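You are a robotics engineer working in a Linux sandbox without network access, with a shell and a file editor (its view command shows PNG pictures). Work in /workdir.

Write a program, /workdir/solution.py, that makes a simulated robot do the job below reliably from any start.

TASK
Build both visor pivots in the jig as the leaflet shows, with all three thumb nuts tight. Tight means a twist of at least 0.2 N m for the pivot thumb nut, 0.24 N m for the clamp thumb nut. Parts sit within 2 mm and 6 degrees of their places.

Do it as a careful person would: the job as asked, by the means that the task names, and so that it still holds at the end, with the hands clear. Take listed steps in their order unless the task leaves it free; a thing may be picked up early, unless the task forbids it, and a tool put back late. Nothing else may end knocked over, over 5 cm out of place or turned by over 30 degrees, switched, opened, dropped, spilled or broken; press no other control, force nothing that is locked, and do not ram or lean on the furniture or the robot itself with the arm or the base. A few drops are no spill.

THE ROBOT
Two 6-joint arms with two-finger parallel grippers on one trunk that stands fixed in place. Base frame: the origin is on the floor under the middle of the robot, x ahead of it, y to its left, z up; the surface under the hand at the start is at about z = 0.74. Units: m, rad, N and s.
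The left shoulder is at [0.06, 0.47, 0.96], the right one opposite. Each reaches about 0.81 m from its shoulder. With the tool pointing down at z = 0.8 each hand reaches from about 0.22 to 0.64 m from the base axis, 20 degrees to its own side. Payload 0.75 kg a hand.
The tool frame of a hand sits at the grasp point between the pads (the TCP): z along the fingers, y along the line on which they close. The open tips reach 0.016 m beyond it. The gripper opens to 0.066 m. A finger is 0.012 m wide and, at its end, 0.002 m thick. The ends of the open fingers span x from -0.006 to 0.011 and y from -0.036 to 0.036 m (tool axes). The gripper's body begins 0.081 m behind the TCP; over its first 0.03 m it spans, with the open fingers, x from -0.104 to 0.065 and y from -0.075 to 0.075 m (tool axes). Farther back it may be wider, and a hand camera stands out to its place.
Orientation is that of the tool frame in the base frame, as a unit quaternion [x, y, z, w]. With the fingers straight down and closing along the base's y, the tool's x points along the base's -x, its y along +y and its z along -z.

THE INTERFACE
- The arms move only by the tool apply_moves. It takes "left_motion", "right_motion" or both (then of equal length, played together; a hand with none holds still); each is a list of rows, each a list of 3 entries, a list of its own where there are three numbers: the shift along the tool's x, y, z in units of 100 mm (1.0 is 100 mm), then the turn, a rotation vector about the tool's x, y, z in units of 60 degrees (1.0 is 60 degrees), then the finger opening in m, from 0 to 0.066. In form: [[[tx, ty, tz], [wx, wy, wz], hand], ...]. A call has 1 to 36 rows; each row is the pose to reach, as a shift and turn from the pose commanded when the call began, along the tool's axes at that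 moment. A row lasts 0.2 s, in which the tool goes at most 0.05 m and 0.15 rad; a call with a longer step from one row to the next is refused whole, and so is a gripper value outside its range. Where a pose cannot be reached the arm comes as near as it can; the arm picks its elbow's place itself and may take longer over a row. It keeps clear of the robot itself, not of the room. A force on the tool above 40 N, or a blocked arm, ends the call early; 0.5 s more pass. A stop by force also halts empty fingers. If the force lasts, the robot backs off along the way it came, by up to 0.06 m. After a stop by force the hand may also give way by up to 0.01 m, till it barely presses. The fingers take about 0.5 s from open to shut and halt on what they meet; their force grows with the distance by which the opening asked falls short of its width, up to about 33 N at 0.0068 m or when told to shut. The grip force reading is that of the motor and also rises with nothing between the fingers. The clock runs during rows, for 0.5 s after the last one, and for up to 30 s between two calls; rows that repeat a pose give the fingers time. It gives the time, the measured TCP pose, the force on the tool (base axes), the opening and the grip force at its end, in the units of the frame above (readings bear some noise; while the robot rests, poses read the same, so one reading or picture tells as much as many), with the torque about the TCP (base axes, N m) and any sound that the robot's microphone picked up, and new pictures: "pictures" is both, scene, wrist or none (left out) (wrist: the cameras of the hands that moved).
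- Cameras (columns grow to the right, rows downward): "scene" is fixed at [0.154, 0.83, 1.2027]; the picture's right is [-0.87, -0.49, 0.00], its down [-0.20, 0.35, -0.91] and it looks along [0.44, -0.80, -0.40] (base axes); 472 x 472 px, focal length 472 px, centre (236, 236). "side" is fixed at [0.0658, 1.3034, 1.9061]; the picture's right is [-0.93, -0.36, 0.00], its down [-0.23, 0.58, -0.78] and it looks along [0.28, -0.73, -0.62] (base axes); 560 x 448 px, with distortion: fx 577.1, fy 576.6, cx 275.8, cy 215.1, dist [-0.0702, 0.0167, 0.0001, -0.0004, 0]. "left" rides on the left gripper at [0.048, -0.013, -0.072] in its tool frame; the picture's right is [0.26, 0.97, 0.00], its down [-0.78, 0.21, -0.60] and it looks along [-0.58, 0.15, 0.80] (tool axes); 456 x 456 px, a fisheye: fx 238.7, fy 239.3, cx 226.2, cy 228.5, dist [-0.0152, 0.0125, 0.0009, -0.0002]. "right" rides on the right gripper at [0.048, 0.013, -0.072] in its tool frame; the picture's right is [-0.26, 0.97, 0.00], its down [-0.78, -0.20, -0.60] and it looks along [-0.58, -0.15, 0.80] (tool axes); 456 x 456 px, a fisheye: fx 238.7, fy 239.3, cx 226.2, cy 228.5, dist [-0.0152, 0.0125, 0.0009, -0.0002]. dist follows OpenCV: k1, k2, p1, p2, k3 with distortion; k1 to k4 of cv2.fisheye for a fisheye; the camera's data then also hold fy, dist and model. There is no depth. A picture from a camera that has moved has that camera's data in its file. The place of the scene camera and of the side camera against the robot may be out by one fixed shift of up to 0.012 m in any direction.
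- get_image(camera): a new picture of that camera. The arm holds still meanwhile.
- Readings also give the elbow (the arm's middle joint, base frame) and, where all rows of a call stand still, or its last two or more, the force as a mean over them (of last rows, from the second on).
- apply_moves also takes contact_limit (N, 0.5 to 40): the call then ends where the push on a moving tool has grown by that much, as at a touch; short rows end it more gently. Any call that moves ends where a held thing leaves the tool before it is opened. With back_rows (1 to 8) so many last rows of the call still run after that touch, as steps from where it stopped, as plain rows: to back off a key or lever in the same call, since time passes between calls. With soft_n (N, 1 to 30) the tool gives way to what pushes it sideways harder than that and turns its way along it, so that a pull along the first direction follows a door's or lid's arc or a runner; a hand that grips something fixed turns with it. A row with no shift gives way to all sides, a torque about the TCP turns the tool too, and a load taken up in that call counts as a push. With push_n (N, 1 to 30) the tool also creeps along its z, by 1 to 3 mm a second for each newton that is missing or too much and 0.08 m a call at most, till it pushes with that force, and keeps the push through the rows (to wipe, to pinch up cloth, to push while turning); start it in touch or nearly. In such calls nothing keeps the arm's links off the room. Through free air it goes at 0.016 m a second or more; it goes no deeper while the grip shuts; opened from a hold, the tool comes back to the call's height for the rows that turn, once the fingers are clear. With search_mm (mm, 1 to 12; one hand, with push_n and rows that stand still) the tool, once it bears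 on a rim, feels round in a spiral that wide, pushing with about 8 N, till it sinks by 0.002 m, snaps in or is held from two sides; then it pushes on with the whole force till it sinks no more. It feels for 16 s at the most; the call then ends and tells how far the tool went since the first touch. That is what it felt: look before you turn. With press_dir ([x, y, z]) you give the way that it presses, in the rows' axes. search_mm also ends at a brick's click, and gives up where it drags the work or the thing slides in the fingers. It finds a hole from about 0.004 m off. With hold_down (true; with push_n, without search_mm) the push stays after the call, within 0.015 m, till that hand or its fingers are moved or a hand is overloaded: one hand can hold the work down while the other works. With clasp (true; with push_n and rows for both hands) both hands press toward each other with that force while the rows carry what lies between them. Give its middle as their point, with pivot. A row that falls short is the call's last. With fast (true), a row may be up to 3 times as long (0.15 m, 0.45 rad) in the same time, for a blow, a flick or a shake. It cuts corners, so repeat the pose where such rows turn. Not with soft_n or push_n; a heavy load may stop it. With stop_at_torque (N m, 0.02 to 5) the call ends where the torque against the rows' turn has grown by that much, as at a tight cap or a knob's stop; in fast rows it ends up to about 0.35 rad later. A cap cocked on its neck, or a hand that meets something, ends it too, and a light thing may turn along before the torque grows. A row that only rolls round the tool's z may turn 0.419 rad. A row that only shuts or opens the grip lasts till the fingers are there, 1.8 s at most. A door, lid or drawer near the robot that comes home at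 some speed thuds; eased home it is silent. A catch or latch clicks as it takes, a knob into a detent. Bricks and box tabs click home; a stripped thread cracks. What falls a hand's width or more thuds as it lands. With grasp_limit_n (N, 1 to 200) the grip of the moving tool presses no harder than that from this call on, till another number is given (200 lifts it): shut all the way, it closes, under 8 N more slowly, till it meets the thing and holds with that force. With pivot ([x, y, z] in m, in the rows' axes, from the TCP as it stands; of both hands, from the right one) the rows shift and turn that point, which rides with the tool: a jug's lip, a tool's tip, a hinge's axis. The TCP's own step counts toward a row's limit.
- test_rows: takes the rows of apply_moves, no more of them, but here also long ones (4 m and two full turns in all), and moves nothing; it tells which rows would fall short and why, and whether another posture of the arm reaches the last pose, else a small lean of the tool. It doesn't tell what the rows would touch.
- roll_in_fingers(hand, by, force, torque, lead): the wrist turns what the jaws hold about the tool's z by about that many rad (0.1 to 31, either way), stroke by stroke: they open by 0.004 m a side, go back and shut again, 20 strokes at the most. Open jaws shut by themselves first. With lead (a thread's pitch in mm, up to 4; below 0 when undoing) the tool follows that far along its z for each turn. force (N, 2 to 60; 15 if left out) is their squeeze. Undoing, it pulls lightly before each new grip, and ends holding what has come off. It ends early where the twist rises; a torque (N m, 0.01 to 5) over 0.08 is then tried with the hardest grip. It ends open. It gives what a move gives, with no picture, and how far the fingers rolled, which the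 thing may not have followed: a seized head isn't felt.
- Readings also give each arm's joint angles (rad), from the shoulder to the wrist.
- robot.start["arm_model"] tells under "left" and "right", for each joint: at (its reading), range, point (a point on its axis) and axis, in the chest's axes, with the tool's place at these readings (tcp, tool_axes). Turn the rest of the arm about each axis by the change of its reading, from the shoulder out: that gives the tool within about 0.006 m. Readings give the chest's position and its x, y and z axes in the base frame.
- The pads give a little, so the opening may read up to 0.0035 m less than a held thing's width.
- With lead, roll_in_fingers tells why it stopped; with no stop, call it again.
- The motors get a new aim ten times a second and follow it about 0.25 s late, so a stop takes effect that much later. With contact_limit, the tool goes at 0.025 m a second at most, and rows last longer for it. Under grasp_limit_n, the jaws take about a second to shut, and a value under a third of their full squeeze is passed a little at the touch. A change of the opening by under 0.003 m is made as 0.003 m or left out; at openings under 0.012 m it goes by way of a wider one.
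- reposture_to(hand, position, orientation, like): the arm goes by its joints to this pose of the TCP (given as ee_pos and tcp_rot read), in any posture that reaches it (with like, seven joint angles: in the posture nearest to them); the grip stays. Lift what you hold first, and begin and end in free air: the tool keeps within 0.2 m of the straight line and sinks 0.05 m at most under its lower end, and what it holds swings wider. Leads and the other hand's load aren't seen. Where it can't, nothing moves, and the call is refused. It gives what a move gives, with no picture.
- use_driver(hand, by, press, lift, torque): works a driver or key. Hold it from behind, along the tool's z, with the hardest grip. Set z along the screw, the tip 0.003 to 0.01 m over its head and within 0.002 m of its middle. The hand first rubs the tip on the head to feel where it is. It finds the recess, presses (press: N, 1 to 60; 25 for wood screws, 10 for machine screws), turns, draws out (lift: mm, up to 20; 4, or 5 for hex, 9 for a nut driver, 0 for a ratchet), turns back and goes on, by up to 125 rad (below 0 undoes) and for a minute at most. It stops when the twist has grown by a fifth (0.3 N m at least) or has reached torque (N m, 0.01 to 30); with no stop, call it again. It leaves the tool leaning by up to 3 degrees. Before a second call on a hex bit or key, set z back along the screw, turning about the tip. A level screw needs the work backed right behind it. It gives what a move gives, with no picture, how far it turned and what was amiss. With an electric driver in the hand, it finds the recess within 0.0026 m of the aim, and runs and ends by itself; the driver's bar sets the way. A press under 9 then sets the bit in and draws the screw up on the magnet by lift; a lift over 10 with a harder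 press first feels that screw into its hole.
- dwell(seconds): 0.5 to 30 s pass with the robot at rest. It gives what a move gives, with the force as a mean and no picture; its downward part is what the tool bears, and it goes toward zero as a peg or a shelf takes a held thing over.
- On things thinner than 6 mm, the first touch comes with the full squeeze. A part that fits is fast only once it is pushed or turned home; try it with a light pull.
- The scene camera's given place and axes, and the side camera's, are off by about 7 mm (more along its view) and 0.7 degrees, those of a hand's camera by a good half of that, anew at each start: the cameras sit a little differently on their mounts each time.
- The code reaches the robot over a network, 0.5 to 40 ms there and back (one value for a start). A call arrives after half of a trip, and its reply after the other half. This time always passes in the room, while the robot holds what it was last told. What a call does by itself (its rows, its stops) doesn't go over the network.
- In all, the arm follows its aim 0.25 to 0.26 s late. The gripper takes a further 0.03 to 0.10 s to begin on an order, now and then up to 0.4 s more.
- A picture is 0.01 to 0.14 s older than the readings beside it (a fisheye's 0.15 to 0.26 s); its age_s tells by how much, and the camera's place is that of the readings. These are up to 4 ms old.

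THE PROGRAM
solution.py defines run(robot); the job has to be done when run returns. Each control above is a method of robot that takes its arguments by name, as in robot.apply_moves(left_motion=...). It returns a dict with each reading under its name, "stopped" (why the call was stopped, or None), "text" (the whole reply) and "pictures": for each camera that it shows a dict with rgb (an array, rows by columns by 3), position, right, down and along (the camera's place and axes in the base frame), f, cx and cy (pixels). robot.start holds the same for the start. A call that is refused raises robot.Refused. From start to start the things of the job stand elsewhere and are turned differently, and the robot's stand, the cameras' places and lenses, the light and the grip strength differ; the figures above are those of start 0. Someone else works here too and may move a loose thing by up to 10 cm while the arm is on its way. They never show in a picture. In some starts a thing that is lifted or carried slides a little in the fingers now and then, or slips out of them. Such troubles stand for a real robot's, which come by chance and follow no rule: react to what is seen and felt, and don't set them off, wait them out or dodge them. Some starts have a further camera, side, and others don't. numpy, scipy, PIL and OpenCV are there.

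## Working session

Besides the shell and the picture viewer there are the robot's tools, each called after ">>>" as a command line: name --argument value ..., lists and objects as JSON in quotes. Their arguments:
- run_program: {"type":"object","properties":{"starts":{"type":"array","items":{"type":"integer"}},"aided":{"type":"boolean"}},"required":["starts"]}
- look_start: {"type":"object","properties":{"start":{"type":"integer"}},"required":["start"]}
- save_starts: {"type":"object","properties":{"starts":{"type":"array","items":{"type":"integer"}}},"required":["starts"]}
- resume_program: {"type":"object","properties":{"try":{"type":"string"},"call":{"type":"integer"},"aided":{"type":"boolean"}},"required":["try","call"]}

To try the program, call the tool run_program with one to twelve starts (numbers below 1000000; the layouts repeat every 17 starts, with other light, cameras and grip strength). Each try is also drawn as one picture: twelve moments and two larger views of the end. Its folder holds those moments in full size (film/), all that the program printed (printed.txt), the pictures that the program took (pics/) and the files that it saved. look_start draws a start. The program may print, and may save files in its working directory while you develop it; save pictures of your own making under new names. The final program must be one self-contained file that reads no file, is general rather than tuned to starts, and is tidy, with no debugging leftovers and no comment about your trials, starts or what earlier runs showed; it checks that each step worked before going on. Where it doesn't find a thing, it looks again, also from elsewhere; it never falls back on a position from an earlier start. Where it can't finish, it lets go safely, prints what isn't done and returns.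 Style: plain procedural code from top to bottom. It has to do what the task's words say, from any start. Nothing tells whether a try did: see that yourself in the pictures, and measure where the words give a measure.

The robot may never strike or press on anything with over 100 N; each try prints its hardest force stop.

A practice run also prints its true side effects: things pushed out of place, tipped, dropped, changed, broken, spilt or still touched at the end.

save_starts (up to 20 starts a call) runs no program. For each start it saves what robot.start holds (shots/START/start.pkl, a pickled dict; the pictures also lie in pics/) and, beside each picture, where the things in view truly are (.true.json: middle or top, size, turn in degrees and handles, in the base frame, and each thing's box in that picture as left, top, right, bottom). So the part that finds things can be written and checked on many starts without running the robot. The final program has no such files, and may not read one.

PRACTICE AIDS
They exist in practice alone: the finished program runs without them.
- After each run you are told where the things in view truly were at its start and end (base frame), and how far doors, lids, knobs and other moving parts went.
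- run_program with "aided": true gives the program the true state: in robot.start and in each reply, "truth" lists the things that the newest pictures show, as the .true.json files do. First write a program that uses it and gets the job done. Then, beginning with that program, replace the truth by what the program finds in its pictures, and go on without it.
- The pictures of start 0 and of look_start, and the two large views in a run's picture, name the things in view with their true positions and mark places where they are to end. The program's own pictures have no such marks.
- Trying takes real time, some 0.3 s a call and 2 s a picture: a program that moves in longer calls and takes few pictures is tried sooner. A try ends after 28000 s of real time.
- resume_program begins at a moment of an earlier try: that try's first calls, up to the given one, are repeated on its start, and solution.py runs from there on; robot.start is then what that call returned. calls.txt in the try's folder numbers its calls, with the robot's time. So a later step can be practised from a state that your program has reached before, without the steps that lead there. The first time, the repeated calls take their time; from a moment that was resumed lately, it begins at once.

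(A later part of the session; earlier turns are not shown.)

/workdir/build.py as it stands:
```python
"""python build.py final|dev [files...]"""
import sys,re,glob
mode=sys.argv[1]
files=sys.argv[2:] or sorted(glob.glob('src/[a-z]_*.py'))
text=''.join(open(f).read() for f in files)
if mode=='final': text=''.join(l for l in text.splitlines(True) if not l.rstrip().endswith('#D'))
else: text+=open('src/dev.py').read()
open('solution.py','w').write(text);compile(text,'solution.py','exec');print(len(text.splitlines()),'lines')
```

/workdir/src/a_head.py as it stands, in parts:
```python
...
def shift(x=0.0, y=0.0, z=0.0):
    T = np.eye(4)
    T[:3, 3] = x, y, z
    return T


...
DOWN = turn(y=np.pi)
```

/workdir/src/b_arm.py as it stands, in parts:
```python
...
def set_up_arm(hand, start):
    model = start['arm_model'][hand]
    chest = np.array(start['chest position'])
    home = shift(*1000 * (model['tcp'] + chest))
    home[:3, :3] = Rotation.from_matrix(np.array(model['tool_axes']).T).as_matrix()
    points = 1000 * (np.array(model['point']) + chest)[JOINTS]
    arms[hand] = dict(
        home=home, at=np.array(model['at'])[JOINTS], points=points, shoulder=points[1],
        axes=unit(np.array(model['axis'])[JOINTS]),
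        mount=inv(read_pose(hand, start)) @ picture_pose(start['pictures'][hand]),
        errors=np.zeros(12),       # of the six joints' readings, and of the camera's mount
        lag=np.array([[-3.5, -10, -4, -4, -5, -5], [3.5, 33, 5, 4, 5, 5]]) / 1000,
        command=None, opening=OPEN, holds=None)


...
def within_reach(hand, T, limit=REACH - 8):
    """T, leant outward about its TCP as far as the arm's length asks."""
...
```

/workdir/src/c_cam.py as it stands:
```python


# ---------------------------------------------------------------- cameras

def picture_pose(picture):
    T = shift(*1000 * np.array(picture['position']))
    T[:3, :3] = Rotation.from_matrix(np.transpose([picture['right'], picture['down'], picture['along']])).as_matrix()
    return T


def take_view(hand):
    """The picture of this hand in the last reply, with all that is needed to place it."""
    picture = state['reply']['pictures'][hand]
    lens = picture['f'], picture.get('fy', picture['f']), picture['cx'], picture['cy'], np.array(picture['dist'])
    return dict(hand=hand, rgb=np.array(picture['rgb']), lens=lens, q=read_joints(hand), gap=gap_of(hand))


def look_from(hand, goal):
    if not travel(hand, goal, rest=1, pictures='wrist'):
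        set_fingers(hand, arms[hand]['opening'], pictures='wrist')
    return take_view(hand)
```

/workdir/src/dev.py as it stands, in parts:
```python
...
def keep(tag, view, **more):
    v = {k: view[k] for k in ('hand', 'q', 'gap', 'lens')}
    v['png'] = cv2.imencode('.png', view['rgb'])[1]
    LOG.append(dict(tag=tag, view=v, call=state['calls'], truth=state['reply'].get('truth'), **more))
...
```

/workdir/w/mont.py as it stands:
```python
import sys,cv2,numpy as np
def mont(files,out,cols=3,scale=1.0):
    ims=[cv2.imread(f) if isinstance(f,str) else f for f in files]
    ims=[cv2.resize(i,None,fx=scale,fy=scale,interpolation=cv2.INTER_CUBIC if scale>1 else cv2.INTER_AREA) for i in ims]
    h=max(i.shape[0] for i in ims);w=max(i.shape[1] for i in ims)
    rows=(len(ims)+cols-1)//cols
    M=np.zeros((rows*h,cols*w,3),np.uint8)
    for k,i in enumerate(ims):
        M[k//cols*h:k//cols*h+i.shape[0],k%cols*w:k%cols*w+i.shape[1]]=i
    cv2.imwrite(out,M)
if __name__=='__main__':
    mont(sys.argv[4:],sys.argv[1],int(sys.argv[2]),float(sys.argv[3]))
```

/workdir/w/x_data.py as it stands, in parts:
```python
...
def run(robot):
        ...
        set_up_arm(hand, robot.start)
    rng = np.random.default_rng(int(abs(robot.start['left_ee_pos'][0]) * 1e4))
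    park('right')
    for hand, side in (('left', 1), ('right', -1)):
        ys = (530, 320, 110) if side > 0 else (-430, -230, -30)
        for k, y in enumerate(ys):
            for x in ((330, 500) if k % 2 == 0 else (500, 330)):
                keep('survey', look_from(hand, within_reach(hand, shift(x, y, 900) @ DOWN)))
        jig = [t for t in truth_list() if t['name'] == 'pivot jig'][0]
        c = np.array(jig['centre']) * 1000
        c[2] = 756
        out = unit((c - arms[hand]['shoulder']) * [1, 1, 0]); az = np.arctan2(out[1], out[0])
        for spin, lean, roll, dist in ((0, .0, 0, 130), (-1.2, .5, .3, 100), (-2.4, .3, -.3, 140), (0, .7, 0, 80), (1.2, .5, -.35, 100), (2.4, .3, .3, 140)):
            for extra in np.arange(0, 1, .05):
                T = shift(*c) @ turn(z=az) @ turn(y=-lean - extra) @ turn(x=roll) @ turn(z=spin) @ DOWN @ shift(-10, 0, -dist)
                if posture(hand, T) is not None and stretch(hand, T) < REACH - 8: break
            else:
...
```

>>> run_program --starts '[0,1]' --aided true

```text
start 0: the program ran to its end; ended at 203 s after 67 calls; force stops 0; side effects: none; picture: runs/007_start0/film.png
truly, at the start (base frame, m): pivot jig middle [0.505, -0.012, 0.761], turned -24.0 degrees; back plate middle [0.421, 0.226, 0.766], turned 151.0 degrees; ratchet wheel middle [0.538, 0.171, 0.749], turned 94.0 degrees; pawl middle [0.606, 0.204, 0.752], turned -171.0 degrees; buffer middle [0.353, 0.33, 0.744], turned -162.0 degrees; release catch middle [0.475, 0.405, 0.756], turned -106.0 degrees; pivot cover middle [0.591, 0.415, 0.752], turned 154.0 degrees; back plate middle [0.415, -0.255, 0.766], turned -88.0 degrees; ratchet wheel middle [0.508, -0.212, 0.752], turned 160.0 degrees; pawl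 middle [0.623, -0.327, 0.75], turned -1.0 degrees; buffer middle [0.428, -0.169, 0.744], turned 65.0 degrees; release catch middle [0.342, -0.415, 0.748], turned 85.0 degrees; pivot cover middle [0.601, -0.22, 0.752], turned -154.0 degrees; pivot thumb nut middle [0.574, 0.302, 0.753], turned 87.0 degrees; pivot thumb nut middle [0.541, -0.316, 0.753], turned 155.0 degrees; clamp thumb nut middle [0.453, -0.396, 0.756], turned -89.0 degrees
truly, at the end (base frame, m): pivot jig middle [0.505, -0.012, 0.761], turned -24.0 degrees; back plate middle [0.421, 0.226, 0.766], turned 151.0 degrees; ratchet wheel middle [0.538, 0.171, 0.749], turned 94.0 degrees; pawl middle [0.606, 0.204, 0.752], turned -171.0 degrees; buffer middle [0.353, 0.33, 0.744], turned -162.0 degrees; release catch middle [0.475, 0.405, 0.756], turned -106.0 degrees; pivot cover middle [0.591, 0.415, 0.752], turned 154.0 degrees; back plate middle [0.415, -0.255, 0.766], turned -88.0 degrees; ratchet wheel middle [0.508, -0.212, 0.752], turned 160.0 degrees; pawl middle [0.623, -0.327, 0.75], turned -1.0 degrees; buffer middle [0.428, -0.169, 0.744], turned 65.0 degrees; release catch middle [0.342, -0.415, 0.748], turned 85.0 degrees; pivot cover middle [0.601, -0.22, 0.752], turned -154.0 degrees; pivot thumb nut middle [0.574, 0.302, 0.753], turned 87.0 degrees; pivot thumb nut middle [0.541, -0.316, 0.753], turned 155.0 degrees; clamp thumb nut middle [0.453, -0.396, 0.756], turned -89.0 degrees

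start 1: the program ran to its end; ended at 178 s after 61 calls; force stops 0; side effects: none; picture: runs/007_start1/film.png
truly, at the start (base frame, m): pivot jig middle [0.476, -0.048, 0.761], turned 134.0 degrees; back plate middle [0.371, 0.209, 0.766], turned 89.0 degrees; ratchet wheel middle [0.295, 0.154, 0.744], turned 95.0 degrees; pawl middle [0.455, 0.374, 0.752], turned -73.0 degrees; buffer middle [0.293, 0.338, 0.744], turned 39.0 degrees; release catch middle [0.496, 0.191, 0.756], turned 96.0 degrees; pivot cover middle [0.586, 0.359, 0.75], turned -83.0 degrees; back plate middle [0.354, -0.375, 0.766], turned 42.0 degrees; ratchet wheel middle [0.325, -0.274, 0.752], turned -3.0 degrees; pawl middle [0.441, -0.355, 0.752], turned -95.0 degrees; buffer middle [0.552, -0.422, 0.752], turned -33.0 degrees; release catch middle [0.304, -0.215, 0.748], turned -103.0 degrees; pivot cover middle [0.515, -0.304, 0.752], turned -93.0 degrees; pivot thumb nut middle [0.583, 0.125, 0.745], turned 44.0 degrees; pivot thumb nut middle [0.374, -0.289, 0.753], turned -162.0 degrees; clamp thumb nut middle [0.471, -0.426, 0.756], turned 46.0 degrees
truly, at the end (base frame, m): pivot jig middle [0.476, -0.048, 0.761], turned 134.0 degrees; back plate middle [0.371, 0.209, 0.766], turned 89.0 degrees; ratchet wheel middle [0.295, 0.154, 0.744], turned 95.0 degrees; pawl middle [0.455, 0.374, 0.752], turned -73.0 degrees; buffer middle [0.293, 0.338, 0.744], turned 39.0 degrees; release catch middle [0.496, 0.191, 0.756], turned 96.0 degrees; pivot cover middle [0.586, 0.359, 0.75], turned -83.0 degrees; back plate middle [0.354, -0.375, 0.766], turned 42.0 degrees; ratchet wheel middle [0.325, -0.274, 0.752], turned -3.0 degrees; pawl middle [0.434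, -0.29, 0.752], turned -96.0 degrees; buffer middle [0.552, -0.422, 0.752], turned -33.0 degrees; release catch middle [0.304, -0.215, 0.748], turned -103.0 degrees; pivot cover middle [0.515, -0.304, 0.752], turned -93.0 degrees; pivot thumb nut middle [0.583, 0.125, 0.745], turned 44.0 degrees; pivot thumb nut middle [0.374, -0.289, 0.753], turned -162.0 degrees; clamp thumb nut middle [0.471, -0.426, 0.756], turned 46.0 degrees
```

```bash
cd /workdir; cat runs/007_start0/dbg.txt; cat > w/data.py <<'E'
import pickle,cv2,numpy as np,glob,sys
sys.path.insert(0,'/workdir/w')
from mont import mont
def load(run):
    D=pickle.load(open(f'/workdir/runs/{run}/log.pkl','rb'))
    for e in D['log']: e['view']['rgb']=cv2.imdecode(e['view'].pop('png'),1)
    return D
def lib(*files):
    g={'note':print,'keep':lambda *a,**k:None};files=files or sorted(glob.glob('/workdir/src/[a-z]_*.py'))
    for f in files: exec(compile(open(f).read(),f,'exec'),g)
    return g
np.set_printoptions(suppress=True,precision=1,linewidth=220)
E
python - <<'E'
import sys;sys.path.insert(0,'w')
from data import *
D=load('007_start0')
mont([e['view']['rgb'][...,::-1] for e in D['log'] if e['tag']=='survey'],'w/a.png',4,1)
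E
```

```text
[10 17s] jig view [ 2.9  1.1  4.7 -3.7 -8.   2.8]
[11 20s] jig view [ 1.2  0.2 -1.   2.   1.  -0.2]
[12 24s] jig view [-0.8 -0.9  0.7 -4.5  1.3 -1.1]
[14 29s] jig view [ 1.7 -0.7  1.7 -2.4 -2.5 -1.9]
[15 33s] jig view [-0.1 -1.  -0.  -3.9  3.2  5.9]
[16 37s] jig view [  1.5  -1.8   3.5  -9.  -10.7  -1.4]
[18 46s] buffer [-1.6  1.6 -3.   7.8  9.8  1.5]
[19 48s] back plate [ 3.3 -0.1  1.  -4.6 -2.   1.5]
[22 58s] release catch [-0.5  0.7  0.3  4.   1.   1.1]
[24 67s] ratchet wheel [-0.3 -0.7  2.1 -0.6  1.5  3.5]
[27 78s] pivot thumb nut [-0.5 -0.2 -0.8  4.   0.2 -5.8]
[28 80s] pivot cover [ 0.  -0.2  0.1  1.6 -1.2 -1.8]
[31 92s] pawl [-0.  -0.1  0.3 -1.2 -3.9 -0.3]
[33 98s] [[-1.   4.5 -0.3 -3.1 -4.2 -1.1]
 [ 4.5 29.9  8.9  2.6  4.6  4.2]]
[40 110s] jig view [ 0.9  0.5  2.2  4.  -2.1  2.7]
[41 112s] jig view [ 0.1  0.4  1.   6.8 -2.3  1.8]
[42 116s] jig view [ 1.9  1.6  3.5  6.8 -8.5  5.4]
[44 122s] jig view [ 1.1  1.2 -0.7  3.4 -4.1 -5.3]
[45 125s] jig view [ 2.1 -0.   1.2 -2.7 -2.7  2.4]
[46 129s] jig view [ 2.1  1.4  5.1  8.  -7.5 -3.1]
[49 140s] release catch [-2.2 -0.1 -3.3 -0.5 12.9 -1.5]
[52 152s] back plate [ 0.5 -1.5 -0.5 -2.4  4.8 -2.6]
[54 158s] buffer [ 0.3 -0.2  1.9 -0.1 -0.  -0.6]
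[56 163s] clamp thumb nut [-0.7  0.8  0.5  0.1  2.4  4.2]
[59 174s] ratchet wheel [ 0.2 -0.1  0.9 -1.7 -1.7 -2.4]
[62 184s] pivot thumb nut [-0.4 -0.8  0.8  0.9  1.8  3.4]
[65 195s] pivot cover [ 0.4 -0.9 -0.5 -0.5 -3.3 -0.4]
[66 199s] pawl [-0.   0.5 -0.2  0.9 -1.2 -2.7]
[67 203s] [[-2.4  4.4  0.3 -1.6 -3.7 -4.1]
 [ 2.  29.5  7.7  2.8  4.6  1.9]]
```

View /workdir/w/a.png

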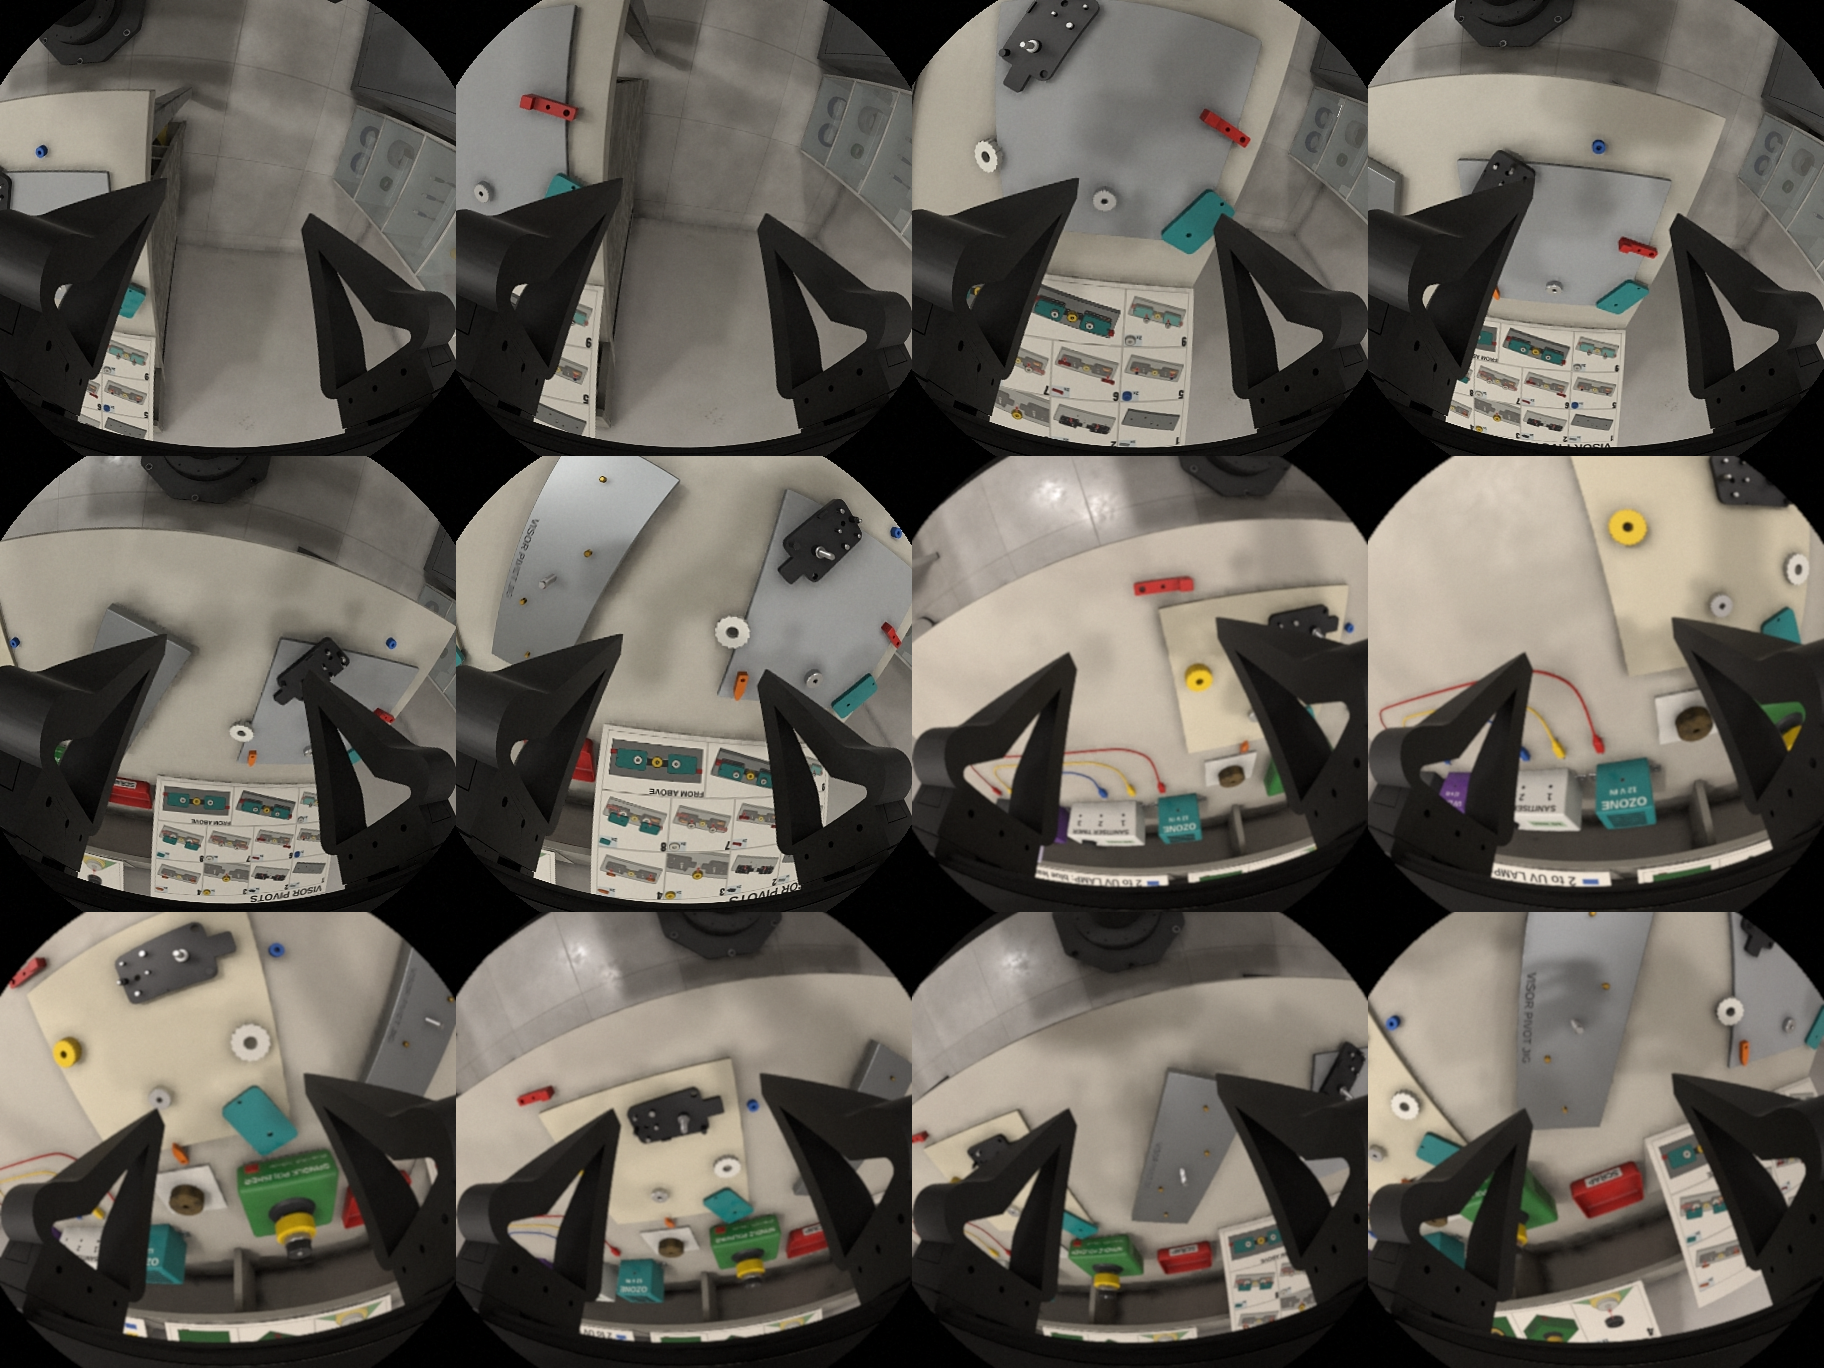

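```bash
cd /workdir; sed -i 's/\[\[-3.5, -10, -4, -4, -5, -5\], \[3.5, 33, 5, 4, 5, 5\]\]/[[-2.5, 3, -1, -3, -4, -4], [3.5, 30, 7, 3, 4.5, 4]]/' src/b_arm.py
python - <<'E'
s=open('/workdir/w/x_data.py').read()
s=s.replace("        jig = [t for t","        keep('high', look_from(hand, within_reach(hand, shift(480, 50 + 70 * side, 990) @ DOWN)))\n        jig = [t for t")
open('/workdir/w/x_data.py','w').write(s)
E
python build.py dev src/a_head.py src/b_arm.py src/c_cam.py w/x_data.py
```

```text
388 lines
```

>>> run_program --starts '[19,20,21,22,24,25,26,27,29,30,31,32]' --aided true

```text
start 19: the program ran to its end; ended at 168 s after 59 calls; force stops 0; side effects: none; picture: runs/008_start19/film.png
truly, at the start (base frame, m): pivot jig middle [0.481, 0.202, 0.761], turned -156.0 degrees; back plate middle [0.333, 0.404, 0.766], turned 9.0 degrees; ratchet wheel middle [0.544, 0.578, 0.752], turned 143.0 degrees; pawl middle [0.406, 0.515, 0.752], turned 139.0 degrees; buffer middle [0.588, 0.392, 0.744], turned -140.0 degrees; release catch middle [0.318, 0.542, 0.756], turned -55.0 degrees; pivot cover middle [0.455, 0.434, 0.752], turned -68.0 degrees; back plate middle [0.337, -0.093, 0.766], turned -87.0 degrees; ratchet wheel middle [0.307, -0.198, 0.744], turned 93.0 degrees; pawl middle [0.379, -0.19, 0.752], turned 25.0 degrees; release catch middle [0.353, -0.254, 0.756], turned -32.0 degrees; pivot cover middle [0.53, -0.1, 0.752], turned -91.0 degrees; pivot thumb nut middle [0.572, 0.489, 0.751], turned 117.0 degrees; pivot thumb nut middle [0.531, -0.19, 0.753], turned -89.0 degrees; clamp thumb nut middle [0.439, -0.025, 0.754], turned -8.0 degrees; cream parts board middle [0.45, -0.151, 0.744], turned -89.0 degrees
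truly, at the end (base frame, m): pivot jig middle [0.481, 0.202, 0.761], turned -156.0 degrees; back plate middle [0.333, 0.404, 0.766], turned 9.0 degrees; ratchet wheel middle [0.544, 0.578, 0.752], turned 143.0 degrees; pawl middle [0.406, 0.515, 0.752], turned 139.0 degrees; buffer middle [0.588, 0.392, 0.744], turned -140.0 degrees; release catch middle [0.318, 0.542, 0.756], turned -55.0 degrees; pivot cover middle [0.455, 0.434, 0.752], turned -68.0 degrees; back plate middle [0.337, -0.093, 0.766], turned -87.0 degrees; ratchet wheel middle [0.307, -0.198, 0.744], turned 93.0 degrees; pawl middle [0.379, -0.19, 0.752], turned 25.0 degrees; release catch middle [0.353, -0.254, 0.756], turned -32.0 degrees; pivot cover middle [0.53, -0.1, 0.752], turned -91.0 degrees; pivot thumb nut middle [0.572, 0.489, 0.751], turned 117.0 degrees; pivot thumb nut middle [0.531, -0.19, 0.753], turned -89.0 degrees; clamp thumb nut middle [0.439, -0.025, 0.754], turned -8.0 degrees; grey parts board middle [0.44, 0.455, 0.744], turned -90.0 degrees

start 20: the program ran to its end; ended at 179 s after 62 calls; force stops 0; side effects: none; picture: runs/008_start20/film.png
truly, at the start (base frame, m): pivot jig middle [0.546, -0.005, 0.761], turned 0.0 degrees; back plate middle [0.349, 0.329, 0.766], turned 98.0 degrees; ratchet wheel middle [0.427, 0.266, 0.752], turned 92.0 degrees; pawl middle [0.331, 0.457, 0.752], turned 121.0 degrees; buffer middle [0.465, 0.459, 0.752], turned 54.0 degrees; release catch middle [0.402, 0.465, 0.755], turned 32.0 degrees; pivot cover middle [0.539, 0.284, 0.752], turned 56.0 degrees; back plate middle [0.339, -0.173, 0.766], turned 142.0 degrees; ratchet wheel middle [0.496, -0.186, 0.752], turned -99.0 degrees; pawl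 middle [0.578, -0.287, 0.749], turned 66.0 degrees; buffer middle [0.419, -0.326, 0.752], turned -177.0 degrees; release catch middle [0.3, -0.378, 0.748], turned 123.0 degrees; pivot cover middle [0.489, -0.286, 0.752], turned 43.0 degrees; pivot thumb nut middle [0.435, 0.222, 0.753], turned -5.0 degrees; pivot thumb nut middle [0.383, -0.287, 0.753], turned 174.0 degrees; clamp thumb nut middle [0.485, -0.127, 0.753], turned -16.0 degrees
truly, at the end (base frame, m): pivot jig middle [0.546, -0.005, 0.761], turned 0.0 degrees; back plate middle [0.349, 0.329, 0.766], turned 98.0 degrees; ratchet wheel middle [0.427, 0.266, 0.752], turned 92.0 degrees; pawl middle [0.331, 0.457, 0.752], turned 121.0 degrees; buffer middle [0.465, 0.459, 0.752], turned 54.0 degrees; release catch middle [0.402, 0.465, 0.755], turned 32.0 degrees; pivot cover middle [0.539, 0.284, 0.752], turned 56.0 degrees; back plate middle [0.339, -0.173, 0.766], turned 142.0 degrees; ratchet wheel middle [0.496, -0.186, 0.752], turned -99.0 degrees; pawl middle [0.578, -0.287, 0.749], turned 66.0 degrees; buffer middle [0.419, -0.326, 0.752], turned -177.0 degrees; release catch middle [0.3, -0.378, 0.748], turned 123.0 degrees; pivot cover middle [0.489, -0.286, 0.752], turned 43.0 degrees; pivot thumb nut middle [0.435, 0.222, 0.753], turned -5.0 degrees; pivot thumb nut middle [0.383, -0.287, 0.753], turned 174.0 degrees; clamp thumb nut middle [0.485, -0.127, 0.753], turned -16.0 degrees

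start 21: the program ran to its end; ended at 167 s after 59 calls; force stops 0; side effects: none; picture: runs/008_start21/film.png
truly, at the start (base frame, m): pivot jig middle [0.507, 0.035, 0.761], turned -13.0 degrees; back plate middle [0.425, 0.263, 0.766], turned 90.0 degrees; ratchet wheel middle [0.505, 0.213, 0.752], turned 88.0 degrees; pawl middle [0.607, 0.313, 0.752], turned 130.0 degrees; buffer middle [0.417, 0.4, 0.752], turned 76.0 degrees; release catch middle [0.367, 0.364, 0.753], turned -126.0 degrees; pivot cover middle [0.616, 0.176, 0.751], turned 69.0 degrees; back plate middle [0.36, -0.275, 0.766], turned 113.0 degrees; ratchet wheel middle [0.499, -0.31, 0.752], turned 157.0 degrees; pawl middle [0.433, -0.212, 0.752], turned -5.0 degrees; buffer middle [0.408, -0.436, 0.744], turned 69.0 degrees; release catch middle [0.474, -0.411, 0.756], turned 175.0 degrees; pivot cover middle [0.565, -0.23, 0.752], turned -85.0 degrees; pivot thumb nut middle [0.543, 0.381, 0.753], turned -74.0 degrees; pivot thumb nut middle [0.446, -0.31, 0.753], turned -172.0 degrees; clamp thumb nut middle [0.55, -0.39, 0.756], turned -87.0 degrees
truly, at the end (base frame, m): pivot jig middle [0.507, 0.035, 0.761], turned -13.0 degrees; back plate middle [0.425, 0.263, 0.766], turned 90.0 degrees; ratchet wheel middle [0.505, 0.213, 0.752], turned 88.0 degrees; pawl middle [0.607, 0.313, 0.752], turned 130.0 degrees; buffer middle [0.417, 0.4, 0.752], turned 76.0 degrees; release catch middle [0.367, 0.364, 0.753], turned -126.0 degrees; pivot cover middle [0.616, 0.176, 0.751], turned 69.0 degrees; back plate middle [0.36, -0.275, 0.766], turned 113.0 degrees; ratchet wheel middle [0.499, -0.31, 0.752], turned 157.0 degrees; pawl middle [0.433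, -0.212, 0.752], turned -5.0 degrees; buffer middle [0.408, -0.436, 0.744], turned 69.0 degrees; release catch middle [0.474, -0.411, 0.756], turned 175.0 degrees; pivot cover middle [0.565, -0.23, 0.752], turned -85.0 degrees; pivot thumb nut middle [0.543, 0.381, 0.753], turned -74.0 degrees; pivot thumb nut middle [0.446, -0.31, 0.753], turned -172.0 degrees; clamp thumb nut middle [0.55, -0.39, 0.756], turned -87.0 degrees

start 22: the program ran to its end; ended at 179 s after 63 calls; force stops 0; side effects: none; picture: runs/008_start22/film.png
truly, at the start (base frame, m): pivot jig middle [0.531, -0.032, 0.761], turned -84.0 degrees; back plate middle [0.325, 0.203, 0.766], turned -144.0 degrees; ratchet wheel middle [0.494, 0.369, 0.752], turned 128.0 degrees; pawl middle [0.42, 0.235, 0.752], turned 109.0 degrees; buffer middle [0.322, 0.328, 0.752], turned 171.0 degrees; release catch middle [0.498, 0.286, 0.756], turned 74.0 degrees; pivot cover middle [0.549, 0.169, 0.752], turned -139.0 degrees; back plate middle [0.365, -0.305, 0.766], turned -88.0 degrees; ratchet wheel middle [0.445, -0.28, 0.752], turned -90.0 degrees; pawl middle [0.561, -0.391, 0.752], turned -54.0 degrees; buffer middle [0.3, -0.391, 0.744], turned -99.0 degrees; release catch middle [0.389, -0.484, 0.753], turned -19.0 degrees; pivot cover middle [0.52, -0.305, 0.752], turned -92.0 degrees; pivot thumb nut middle [0.353, 0.388, 0.745], turned -111.0 degrees; pivot thumb nut middle [0.382, -0.394, 0.753], turned 99.0 degrees; clamp thumb nut middle [0.304, -0.295, 0.753], turned 9.0 degrees
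truly, at the end (base frame, m): pivot jig middle [0.531, -0.032, 0.761], turned -84.0 degrees; back plate middle [0.325, 0.203, 0.766], turned -144.0 degrees; ratchet wheel middle [0.494, 0.369, 0.752], turned 128.0 degrees; pawl middle [0.42, 0.235, 0.752], turned 109.0 degrees; buffer middle [0.322, 0.328, 0.752], turned 171.0 degrees; release catch middle [0.498, 0.286, 0.756], turned 74.0 degrees; pivot cover middle [0.549, 0.169, 0.752], turned -139.0 degrees; back plate middle [0.365, -0.305, 0.766], turned -88.0 degrees; ratchet wheel middle [0.445, -0.28, 0.752], turned -90.0 degrees; pawl middle [0.561, -0.391, 0.752], turned -54.0 degrees; buffer middle [0.3, -0.391, 0.744], turned -99.0 degrees; release catch middle [0.389, -0.484, 0.753], turned -19.0 degrees; pivot cover middle [0.52, -0.305, 0.752], turned -92.0 degrees; pivot thumb nut middle [0.353, 0.388, 0.745], turned -111.0 degrees; pivot thumb nut middle [0.382, -0.394, 0.753], turned 99.0 degrees; clamp thumb nut middle [0.304, -0.295, 0.753], turned 9.0 degrees

start 24: the program ran to its end; ended at 159 s after 57 calls; force stops 0; side effects: none; picture: runs/008_start24/film.png
truly, at the start (base frame, m): pivot jig middle [0.464, 0.109, 0.761], turned 149.0 degrees; back plate middle [0.44, 0.474, 0.766], turned -122.0 degrees; ratchet wheel middle [0.565, 0.457, 0.752], turned -79.0 degrees; pawl middle [0.293, 0.242, 0.744], turned 122.0 degrees; buffer middle [0.346, 0.482, 0.752], turned -116.0 degrees; release catch middle [0.585, 0.341, 0.754], turned 6.0 degrees; pivot cover middle [0.557, 0.288, 0.752], turned 178.0 degrees; back plate middle [0.316, -0.227, 0.766], turned -89.0 degrees; ratchet wheel middle [0.381, -0.251, 0.752], turned -1.0 degrees; pawl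 middle [0.392, -0.298, 0.752], turned 147.0 degrees; buffer middle [0.306, -0.342, 0.744], turned 126.0 degrees; release catch middle [0.434, -0.358, 0.756], turned 103.0 degrees; pivot cover middle [0.542, -0.213, 0.752], turned 145.0 degrees; pivot thumb nut middle [0.4, 0.387, 0.753], turned 78.0 degrees; pivot thumb nut middle [0.463, -0.178, 0.753], turned 92.0 degrees; clamp thumb nut middle [0.588, -0.335, 0.751], turned 34.0 degrees
truly, at the end (base frame, m): pivot jig middle [0.464, 0.109, 0.761], turned 149.0 degrees; back plate middle [0.44, 0.474, 0.766], turned -122.0 degrees; ratchet wheel middle [0.565, 0.457, 0.752], turned -79.0 degrees; pawl middle [0.293, 0.242, 0.744], turned 122.0 degrees; buffer middle [0.346, 0.482, 0.752], turned -116.0 degrees; release catch middle [0.585, 0.341, 0.754], turned 6.0 degrees; pivot cover middle [0.557, 0.288, 0.752], turned 178.0 degrees; back plate middle [0.316, -0.227, 0.766], turned -89.0 degrees; ratchet wheel middle [0.381, -0.251, 0.752], turned -1.0 degrees; pawl middle [0.392, -0.298, 0.752], turned 147.0 degrees; buffer middle [0.306, -0.342, 0.744], turned 126.0 degrees; release catch middle [0.434, -0.358, 0.756], turned 103.0 degrees; pivot cover middle [0.542, -0.213, 0.752], turned 145.0 degrees; pivot thumb nut middle [0.4, 0.387, 0.753], turned 78.0 degrees; pivot thumb nut middle [0.463, -0.178, 0.753], turned 92.0 degrees; clamp thumb nut middle [0.588, -0.335, 0.751], turned 34.0 degrees

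start 25: the program ran to its end; ended at 172 s after 61 calls; force stops 0; side effects: none; picture: runs/008_start25/film.png
truly, at the start (base frame, m): pivot jig middle [0.51, 0.0, 0.761], turned -90.0 degrees; back plate middle [0.382, 0.187, 0.766], turned 170.0 degrees; ratchet wheel middle [0.577, 0.286, 0.752], turned -143.0 degrees; pawl middle [0.35, 0.343, 0.748], turned -68.0 degrees; buffer middle [0.637, 0.355, 0.744], turned -24.0 degrees; release catch middle [0.532, 0.383, 0.756], turned 87.0 degrees; pivot cover middle [0.625, 0.183, 0.75], turned 98.0 degrees; back plate middle [0.396, -0.219, 0.766], turned 83.0 degrees; ratchet wheel middle [0.497, -0.218, 0.752], turned -121.0 degrees; pawl middle [0.554, -0.29, 0.752], turned -21.0 degrees; buffer middle [0.454, -0.419, 0.752], turned 163.0 degrees; release catch middle [0.418, -0.361, 0.756], turned 49.0 degrees; pivot cover middle [0.577, -0.213, 0.752], turned 94.0 degrees; pivot thumb nut middle [0.472, 0.383, 0.753], turned 3.0 degrees; pivot thumb nut middle [0.551, -0.348, 0.753], turned -90.0 degrees; clamp thumb nut middle [0.622, -0.366, 0.748], turned -55.0 degrees
truly, at the end (base frame, m): pivot jig middle [0.51, 0.0, 0.761], turned -90.0 degrees; back plate middle [0.382, 0.187, 0.766], turned 170.0 degrees; ratchet wheel middle [0.577, 0.286, 0.752], turned -143.0 degrees; pawl middle [0.35, 0.343, 0.748], turned -68.0 degrees; buffer middle [0.637, 0.355, 0.744], turned -24.0 degrees; release catch middle [0.532, 0.383, 0.756], turned 87.0 degrees; pivot cover middle [0.625, 0.183, 0.75], turned 98.0 degrees; back plate middle [0.396, -0.219, 0.766], turned 83.0 degrees; ratchet wheel middle [0.497, -0.218, 0.752], turned -121.0 degrees; pawl middle [0.554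, -0.29, 0.752], turned -21.0 degrees; buffer middle [0.454, -0.419, 0.752], turned 163.0 degrees; release catch middle [0.418, -0.361, 0.756], turned 49.0 degrees; pivot cover middle [0.577, -0.213, 0.752], turned 94.0 degrees; pivot thumb nut middle [0.472, 0.383, 0.753], turned 3.0 degrees; pivot thumb nut middle [0.551, -0.348, 0.753], turned -90.0 degrees; clamp thumb nut middle [0.622, -0.366, 0.748], turned -55.0 degrees

start 26: the program ran to its end; ended at 162 s after 59 calls; force stops 0; side effects: none; picture: runs/008_start26/film.png
truly, at the start (base frame, m): pivot jig middle [0.46, 0.118, 0.761], turned -126.0 degrees; back plate middle [0.453, 0.325, 0.766], turned -166.0 degrees; ratchet wheel middle [0.49, 0.521, 0.752], turned 121.0 degrees; pawl middle [0.315, 0.294, 0.752], turned -18.0 degrees; buffer middle [0.304, 0.328, 0.744], turned -81.0 degrees; release catch middle [0.303, 0.442, 0.754], turned -154.0 degrees; pivot cover middle [0.583, 0.403, 0.749], turned -91.0 degrees; back plate middle [0.345, -0.116, 0.766], turned 156.0 degrees; ratchet wheel middle [0.383, -0.217, 0.752], turned 156.0 degrees; pawl middle [0.465, -0.237, 0.752], turned 46.0 degrees; buffer middle [0.476, -0.34, 0.744], turned 121.0 degrees; release catch middle [0.298, -0.208, 0.748], turned 89.0 degrees; pivot cover middle [0.534, -0.135, 0.752], turned 90.0 degrees; pivot thumb nut middle [0.311, 0.37, 0.752], turned 122.0 degrees; pivot thumb nut middle [0.537, -0.222, 0.753], turned -17.0 degrees; clamp thumb nut middle [0.433, -0.344, 0.748], turned 104.0 degrees
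truly, at the end (base frame, m): pivot jig middle [0.46, 0.118, 0.761], turned -126.0 degrees; back plate middle [0.453, 0.325, 0.766], turned -166.0 degrees; ratchet wheel middle [0.49, 0.521, 0.752], turned 121.0 degrees; pawl middle [0.315, 0.294, 0.752], turned -18.0 degrees; buffer middle [0.304, 0.328, 0.744], turned -81.0 degrees; release catch middle [0.303, 0.442, 0.754], turned -154.0 degrees; pivot cover middle [0.583, 0.403, 0.749], turned -91.0 degrees; back plate middle [0.345, -0.116, 0.766], turned 156.0 degrees; ratchet wheel middle [0.383, -0.217, 0.752], turned 156.0 degrees; pawl middle [0.465, -0.237, 0.752], turned 46.0 degrees; buffer middle [0.476, -0.34, 0.744], turned 121.0 degrees; release catch middle [0.298, -0.208, 0.748], turned 89.0 degrees; pivot cover middle [0.534, -0.135, 0.752], turned 90.0 degrees; pivot thumb nut middle [0.311, 0.37, 0.752], turned 122.0 degrees; pivot thumb nut middle [0.537, -0.222, 0.753], turned -17.0 degrees; clamp thumb nut middle [0.433, -0.344, 0.748], turned 104.0 degrees

start 27: the program ran to its end; ended at 173 s after 61 calls; force stops 0; side effects: none; picture: runs/008_start27/film.png
truly, at the start (base frame, m): pivot jig middle [0.42, 0.074, 0.761], turned 176.0 degrees; back plate middle [0.342, 0.511, 0.766], turned -54.0 degrees; ratchet wheel middle [0.589, 0.46, 0.744], turned 20.0 degrees; pawl middle [0.334, 0.324, 0.746], turned 167.0 degrees; buffer middle [0.358, 0.37, 0.752], turned 128.0 degrees; release catch middle [0.457, 0.582, 0.756], turned -132.0 degrees; pivot cover middle [0.479, 0.328, 0.75], turned -145.0 degrees; back plate middle [0.386, -0.082, 0.766], turned 84.0 degrees; ratchet wheel middle [0.449, -0.077, 0.752], turned -91.0 degrees; pawl middle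 [0.376, -0.195, 0.752], turned 101.0 degrees; buffer middle [0.543, -0.272, 0.752], turned 2.0 degrees; release catch middle [0.309, -0.293, 0.752], turned 47.0 degrees; pivot cover middle [0.557, -0.191, 0.752], turned -159.0 degrees; pivot thumb nut middle [0.57, 0.562, 0.745], turned -154.0 degrees; pivot thumb nut middle [0.312, -0.19, 0.751], turned 168.0 degrees; clamp thumb nut middle [0.557, -0.025, 0.753], turned -101.0 degrees
truly, at the end (base frame, m): pivot jig middle [0.42, 0.074, 0.761], turned 176.0 degrees; back plate middle [0.342, 0.511, 0.766], turned -54.0 degrees; ratchet wheel middle [0.589, 0.46, 0.744], turned 20.0 degrees; pawl middle [0.334, 0.324, 0.746], turned 167.0 degrees; buffer middle [0.358, 0.37, 0.752], turned 128.0 degrees; release catch middle [0.457, 0.582, 0.756], turned -132.0 degrees; pivot cover middle [0.479, 0.328, 0.75], turned -145.0 degrees; back plate middle [0.386, -0.082, 0.766], turned 84.0 degrees; ratchet wheel middle [0.449, -0.077, 0.752], turned -91.0 degrees; pawl middle [0.376, -0.195, 0.752], turned 101.0 degrees; buffer middle [0.543, -0.272, 0.752], turned 2.0 degrees; release catch middle [0.309, -0.293, 0.752], turned 47.0 degrees; pivot cover middle [0.557, -0.191, 0.752], turned -159.0 degrees; pivot thumb nut middle [0.57, 0.562, 0.745], turned -154.0 degrees; pivot thumb nut middle [0.312, -0.19, 0.751], turned 168.0 degrees; clamp thumb nut middle [0.557, -0.025, 0.753], turned -101.0 degrees

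start 29: the program ran to its end; ended at 176 s after 61 calls; force stops 0; side effects: none; picture: runs/008_start29/film.png
truly, at the start (base frame, m): pivot jig middle [0.428, -0.132, 0.761], turned 175.0 degrees; back plate middle [0.349, 0.137, 0.766], turned 175.0 degrees; ratchet wheel middle [0.296, 0.205, 0.744], turned 10.0 degrees; pawl middle [0.547, 0.388, 0.744], turned 151.0 degrees; buffer middle [0.29, 0.252, 0.744], turned -89.0 degrees; release catch middle [0.46, 0.265, 0.756], turned 85.0 degrees; pivot cover middle [0.511, 0.298, 0.752], turned -91.0 degrees; back plate middle [0.318, -0.301, 0.766], turned 139.0 degrees; ratchet wheel middle [0.42, -0.289, 0.752], turned -92.0 degrees; pawl middle [0.313, -0.391, 0.752], turned 5.0 degrees; buffer middle [0.319, -0.216, 0.744], turned -165.0 degrees; release catch middle [0.415, -0.44, 0.756], turned -5.0 degrees; pivot cover middle [0.537, -0.319, 0.752], turned -94.0 degrees; pivot thumb nut middle [0.411, 0.316, 0.753], turned 37.0 degrees; pivot thumb nut middle [0.419, -0.378, 0.753], turned -46.0 degrees; clamp thumb nut middle [0.32, -0.464, 0.756], turned 38.0 degrees
truly, at the end (base frame, m): pivot jig middle [0.428, -0.132, 0.761], turned 175.0 degrees; back plate middle [0.349, 0.137, 0.766], turned 175.0 degrees; ratchet wheel middle [0.296, 0.205, 0.744], turned 10.0 degrees; pawl middle [0.547, 0.388, 0.744], turned 151.0 degrees; buffer middle [0.29, 0.252, 0.744], turned -89.0 degrees; release catch middle [0.46, 0.265, 0.756], turned 85.0 degrees; pivot cover middle [0.511, 0.298, 0.752], turned -91.0 degrees; back plate middle [0.318, -0.301, 0.766], turned 139.0 degrees; ratchet wheel middle [0.42, -0.289, 0.752], turned -92.0 degrees; pawl middle [0.313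, -0.391, 0.752], turned 5.0 degrees; buffer middle [0.319, -0.216, 0.744], turned -165.0 degrees; release catch middle [0.415, -0.44, 0.756], turned -5.0 degrees; pivot cover middle [0.537, -0.319, 0.752], turned -94.0 degrees; pivot thumb nut middle [0.411, 0.316, 0.753], turned 37.0 degrees; pivot thumb nut middle [0.419, -0.378, 0.753], turned -46.0 degrees; clamp thumb nut middle [0.32, -0.464, 0.756], turned 38.0 degrees

start 30: the program ran to its end; ended at 174 s after 60 calls; force stops 0; side effects: none; picture: runs/008_start30/film.png
truly, at the start (base frame, m): pivot jig middle [0.425, 0.089, 0.761], turned 158.0 degrees; back plate middle [0.288, 0.293, 0.766], turned -107.0 degrees; ratchet wheel middle [0.277, 0.52, 0.752], turned -173.0 degrees; pawl middle [0.289, 0.448, 0.752], turned -177.0 degrees; buffer middle [0.517, 0.266, 0.744], turned 40.0 degrees; release catch middle [0.387, 0.434, 0.756], turned -9.0 degrees; pivot cover middle [0.524, 0.441, 0.751], turned -160.0 degrees; back plate middle [0.314, -0.169, 0.766], turned -94.0 degrees; ratchet wheel middle [0.396, -0.152, 0.752], turned -96.0 degrees; pawl middle [0.508, -0.151, 0.752], turned -156.0 degrees; buffer middle [0.319, -0.332, 0.752], turned 73.0 degrees; release catch middle [0.255, -0.342, 0.754], turned 83.0 degrees; pivot cover middle [0.466, -0.249, 0.752], turned 60.0 degrees; pivot thumb nut middle [0.307, 0.394, 0.753], turned -178.0 degrees; pivot thumb nut middle [0.289, -0.247, 0.753], turned -94.0 degrees; clamp thumb nut middle [0.386, -0.345, 0.756], turned 51.0 degrees
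truly, at the end (base frame, m): pivot jig middle [0.425, 0.089, 0.761], turned 158.0 degrees; back plate middle [0.288, 0.293, 0.766], turned -107.0 degrees; ratchet wheel middle [0.277, 0.52, 0.752], turned -173.0 degrees; pawl middle [0.289, 0.448, 0.752], turned -177.0 degrees; buffer middle [0.517, 0.266, 0.744], turned 40.0 degrees; release catch middle [0.387, 0.434, 0.756], turned -9.0 degrees; pivot cover middle [0.524, 0.441, 0.751], turned -160.0 degrees; back plate middle [0.314, -0.169, 0.766], turned -94.0 degrees; ratchet wheel middle [0.396, -0.152, 0.752], turned -96.0 degrees; pawl middle [0.508, -0.151, 0.752], turned -156.0 degrees; buffer middle [0.319, -0.332, 0.752], turned 73.0 degrees; release catch middle [0.255, -0.342, 0.754], turned 83.0 degrees; pivot cover middle [0.466, -0.249, 0.752], turned 60.0 degrees; pivot thumb nut middle [0.307, 0.394, 0.753], turned -178.0 degrees; pivot thumb nut middle [0.289, -0.247, 0.753], turned -94.0 degrees; clamp thumb nut middle [0.386, -0.345, 0.756], turned 51.0 degrees

start 31: the program ran to its end; ended at 177 s after 62 calls; force stops 0; side effects: none; picture: runs/008_start31/film.png
truly, at the start (base frame, m): pivot jig middle [0.473, 0.122, 0.761], turned 119.0 degrees; back plate middle [0.356, 0.385, 0.766], turned -135.0 degrees; ratchet wheel middle [0.427, 0.505, 0.752], turned -177.0 degrees; pawl middle [0.586, 0.517, 0.744], turned 3.0 degrees; buffer middle [0.414, 0.603, 0.744], turned 157.0 degrees; release catch middle [0.487, 0.322, 0.748], turned -174.0 degrees; pivot cover middle [0.52, 0.405, 0.752], turned 88.0 degrees; back plate middle [0.397, -0.161, 0.766], turned -166.0 degrees; ratchet wheel middle [0.423, -0.083, 0.752], turned -91.0 degrees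; pawl middle [0.566, -0.192, 0.744], turned -87.0 degrees; buffer middle [0.519, -0.241, 0.752], turned 87.0 degrees; release catch middle [0.304, -0.251, 0.756], turned 37.0 degrees; pivot cover middle [0.497, -0.109, 0.752], turned -93.0 degrees; pivot thumb nut middle [0.587, 0.468, 0.745], turned -147.0 degrees; pivot thumb nut middle [0.496, -0.199, 0.753], turned -91.0 degrees; clamp thumb nut middle [0.475, -0.287, 0.753], turned -65.0 degrees
truly, at the end (base frame, m): pivot jig middle [0.473, 0.122, 0.761], turned 119.0 degrees; back plate middle [0.356, 0.385, 0.766], turned -135.0 degrees; ratchet wheel middle [0.427, 0.505, 0.752], turned -177.0 degrees; pawl middle [0.586, 0.517, 0.744], turned 3.0 degrees; buffer middle [0.414, 0.603, 0.744], turned 157.0 degrees; release catch middle [0.487, 0.322, 0.748], turned -174.0 degrees; pivot cover middle [0.52, 0.405, 0.752], turned 88.0 degrees; back plate middle [0.397, -0.161, 0.766], turned -166.0 degrees; ratchet wheel middle [0.423, -0.083, 0.752], turned -91.0 degrees; pawl middle [0.566, -0.192, 0.744], turned -87.0 degrees; buffer middle [0.519, -0.241, 0.752], turned 87.0 degrees; release catch middle [0.304, -0.251, 0.756], turned 37.0 degrees; pivot cover middle [0.497, -0.109, 0.752], turned -93.0 degrees; pivot thumb nut middle [0.587, 0.468, 0.745], turned -147.0 degrees; pivot thumb nut middle [0.496, -0.199, 0.753], turned -91.0 degrees; clamp thumb nut middle [0.475, -0.287, 0.753], turned -65.0 degrees

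start 32: the program ran to its end; ended at 179 s after 62 calls; force stops 0; side effects: none; picture: runs/008_start32/film.png
truly, at the start (base frame, m): pivot jig middle [0.484, 0.027, 0.761], turned 5.0 degrees; back plate middle [0.432, 0.376, 0.766], turned -46.0 degrees; ratchet wheel middle [0.58, 0.421, 0.744], turned 58.0 degrees; pawl middle [0.392, 0.283, 0.752], turned -136.0 degrees; buffer middle [0.428, 0.216, 0.744], turned 70.0 degrees; release catch middle [0.311, 0.483, 0.756], turned 135.0 degrees; pivot cover middle [0.505, 0.244, 0.75], turned -167.0 degrees; back plate middle [0.327, -0.204, 0.766], turned -102.0 degrees; ratchet wheel middle [0.449, -0.176, 0.752], turned -105.0 degrees; pawl middle [0.395, -0.272, 0.752], turned -18.0 degrees; buffer middle [0.331, -0.386, 0.744], turned 28.0 degrees; release catch middle [0.409, -0.397, 0.748], turned 78.0 degrees; pivot cover middle [0.534, -0.191, 0.752], turned -12.0 degrees; pivot thumb nut middle [0.367, 0.463, 0.753], turned -173.0 degrees; pivot thumb nut middle [0.523, -0.298, 0.753], turned 41.0 degrees; clamp thumb nut middle [0.508, -0.375, 0.756], turned -15.0 degrees
truly, at the end (base frame, m): pivot jig middle [0.484, 0.027, 0.761], turned 5.0 degrees; back plate middle [0.432, 0.376, 0.766], turned -46.0 degrees; ratchet wheel middle [0.58, 0.421, 0.744], turned 58.0 degrees; pawl middle [0.392, 0.283, 0.752], turned -136.0 degrees; buffer middle [0.428, 0.216, 0.744], turned 70.0 degrees; release catch middle [0.311, 0.483, 0.756], turned 135.0 degrees; pivot cover middle [0.505, 0.244, 0.75], turned -167.0 degrees; back plate middle [0.327, -0.204, 0.766], turned -102.0 degrees; ratchet wheel middle [0.449, -0.176, 0.752], turned -105.0 degrees; pawl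 middle [0.395, -0.272, 0.752], turned -18.0 degrees; buffer middle [0.331, -0.386, 0.744], turned 28.0 degrees; release catch middle [0.409, -0.397, 0.748], turned 78.0 degrees; pivot cover middle [0.534, -0.191, 0.752], turned -12.0 degrees; pivot thumb nut middle [0.367, 0.463, 0.753], turned -173.0 degrees; pivot thumb nut middle [0.523, -0.298, 0.753], turned 41.0 degrees; clamp thumb nut middle [0.508, -0.375, 0.756], turned -15.0 degrees
```

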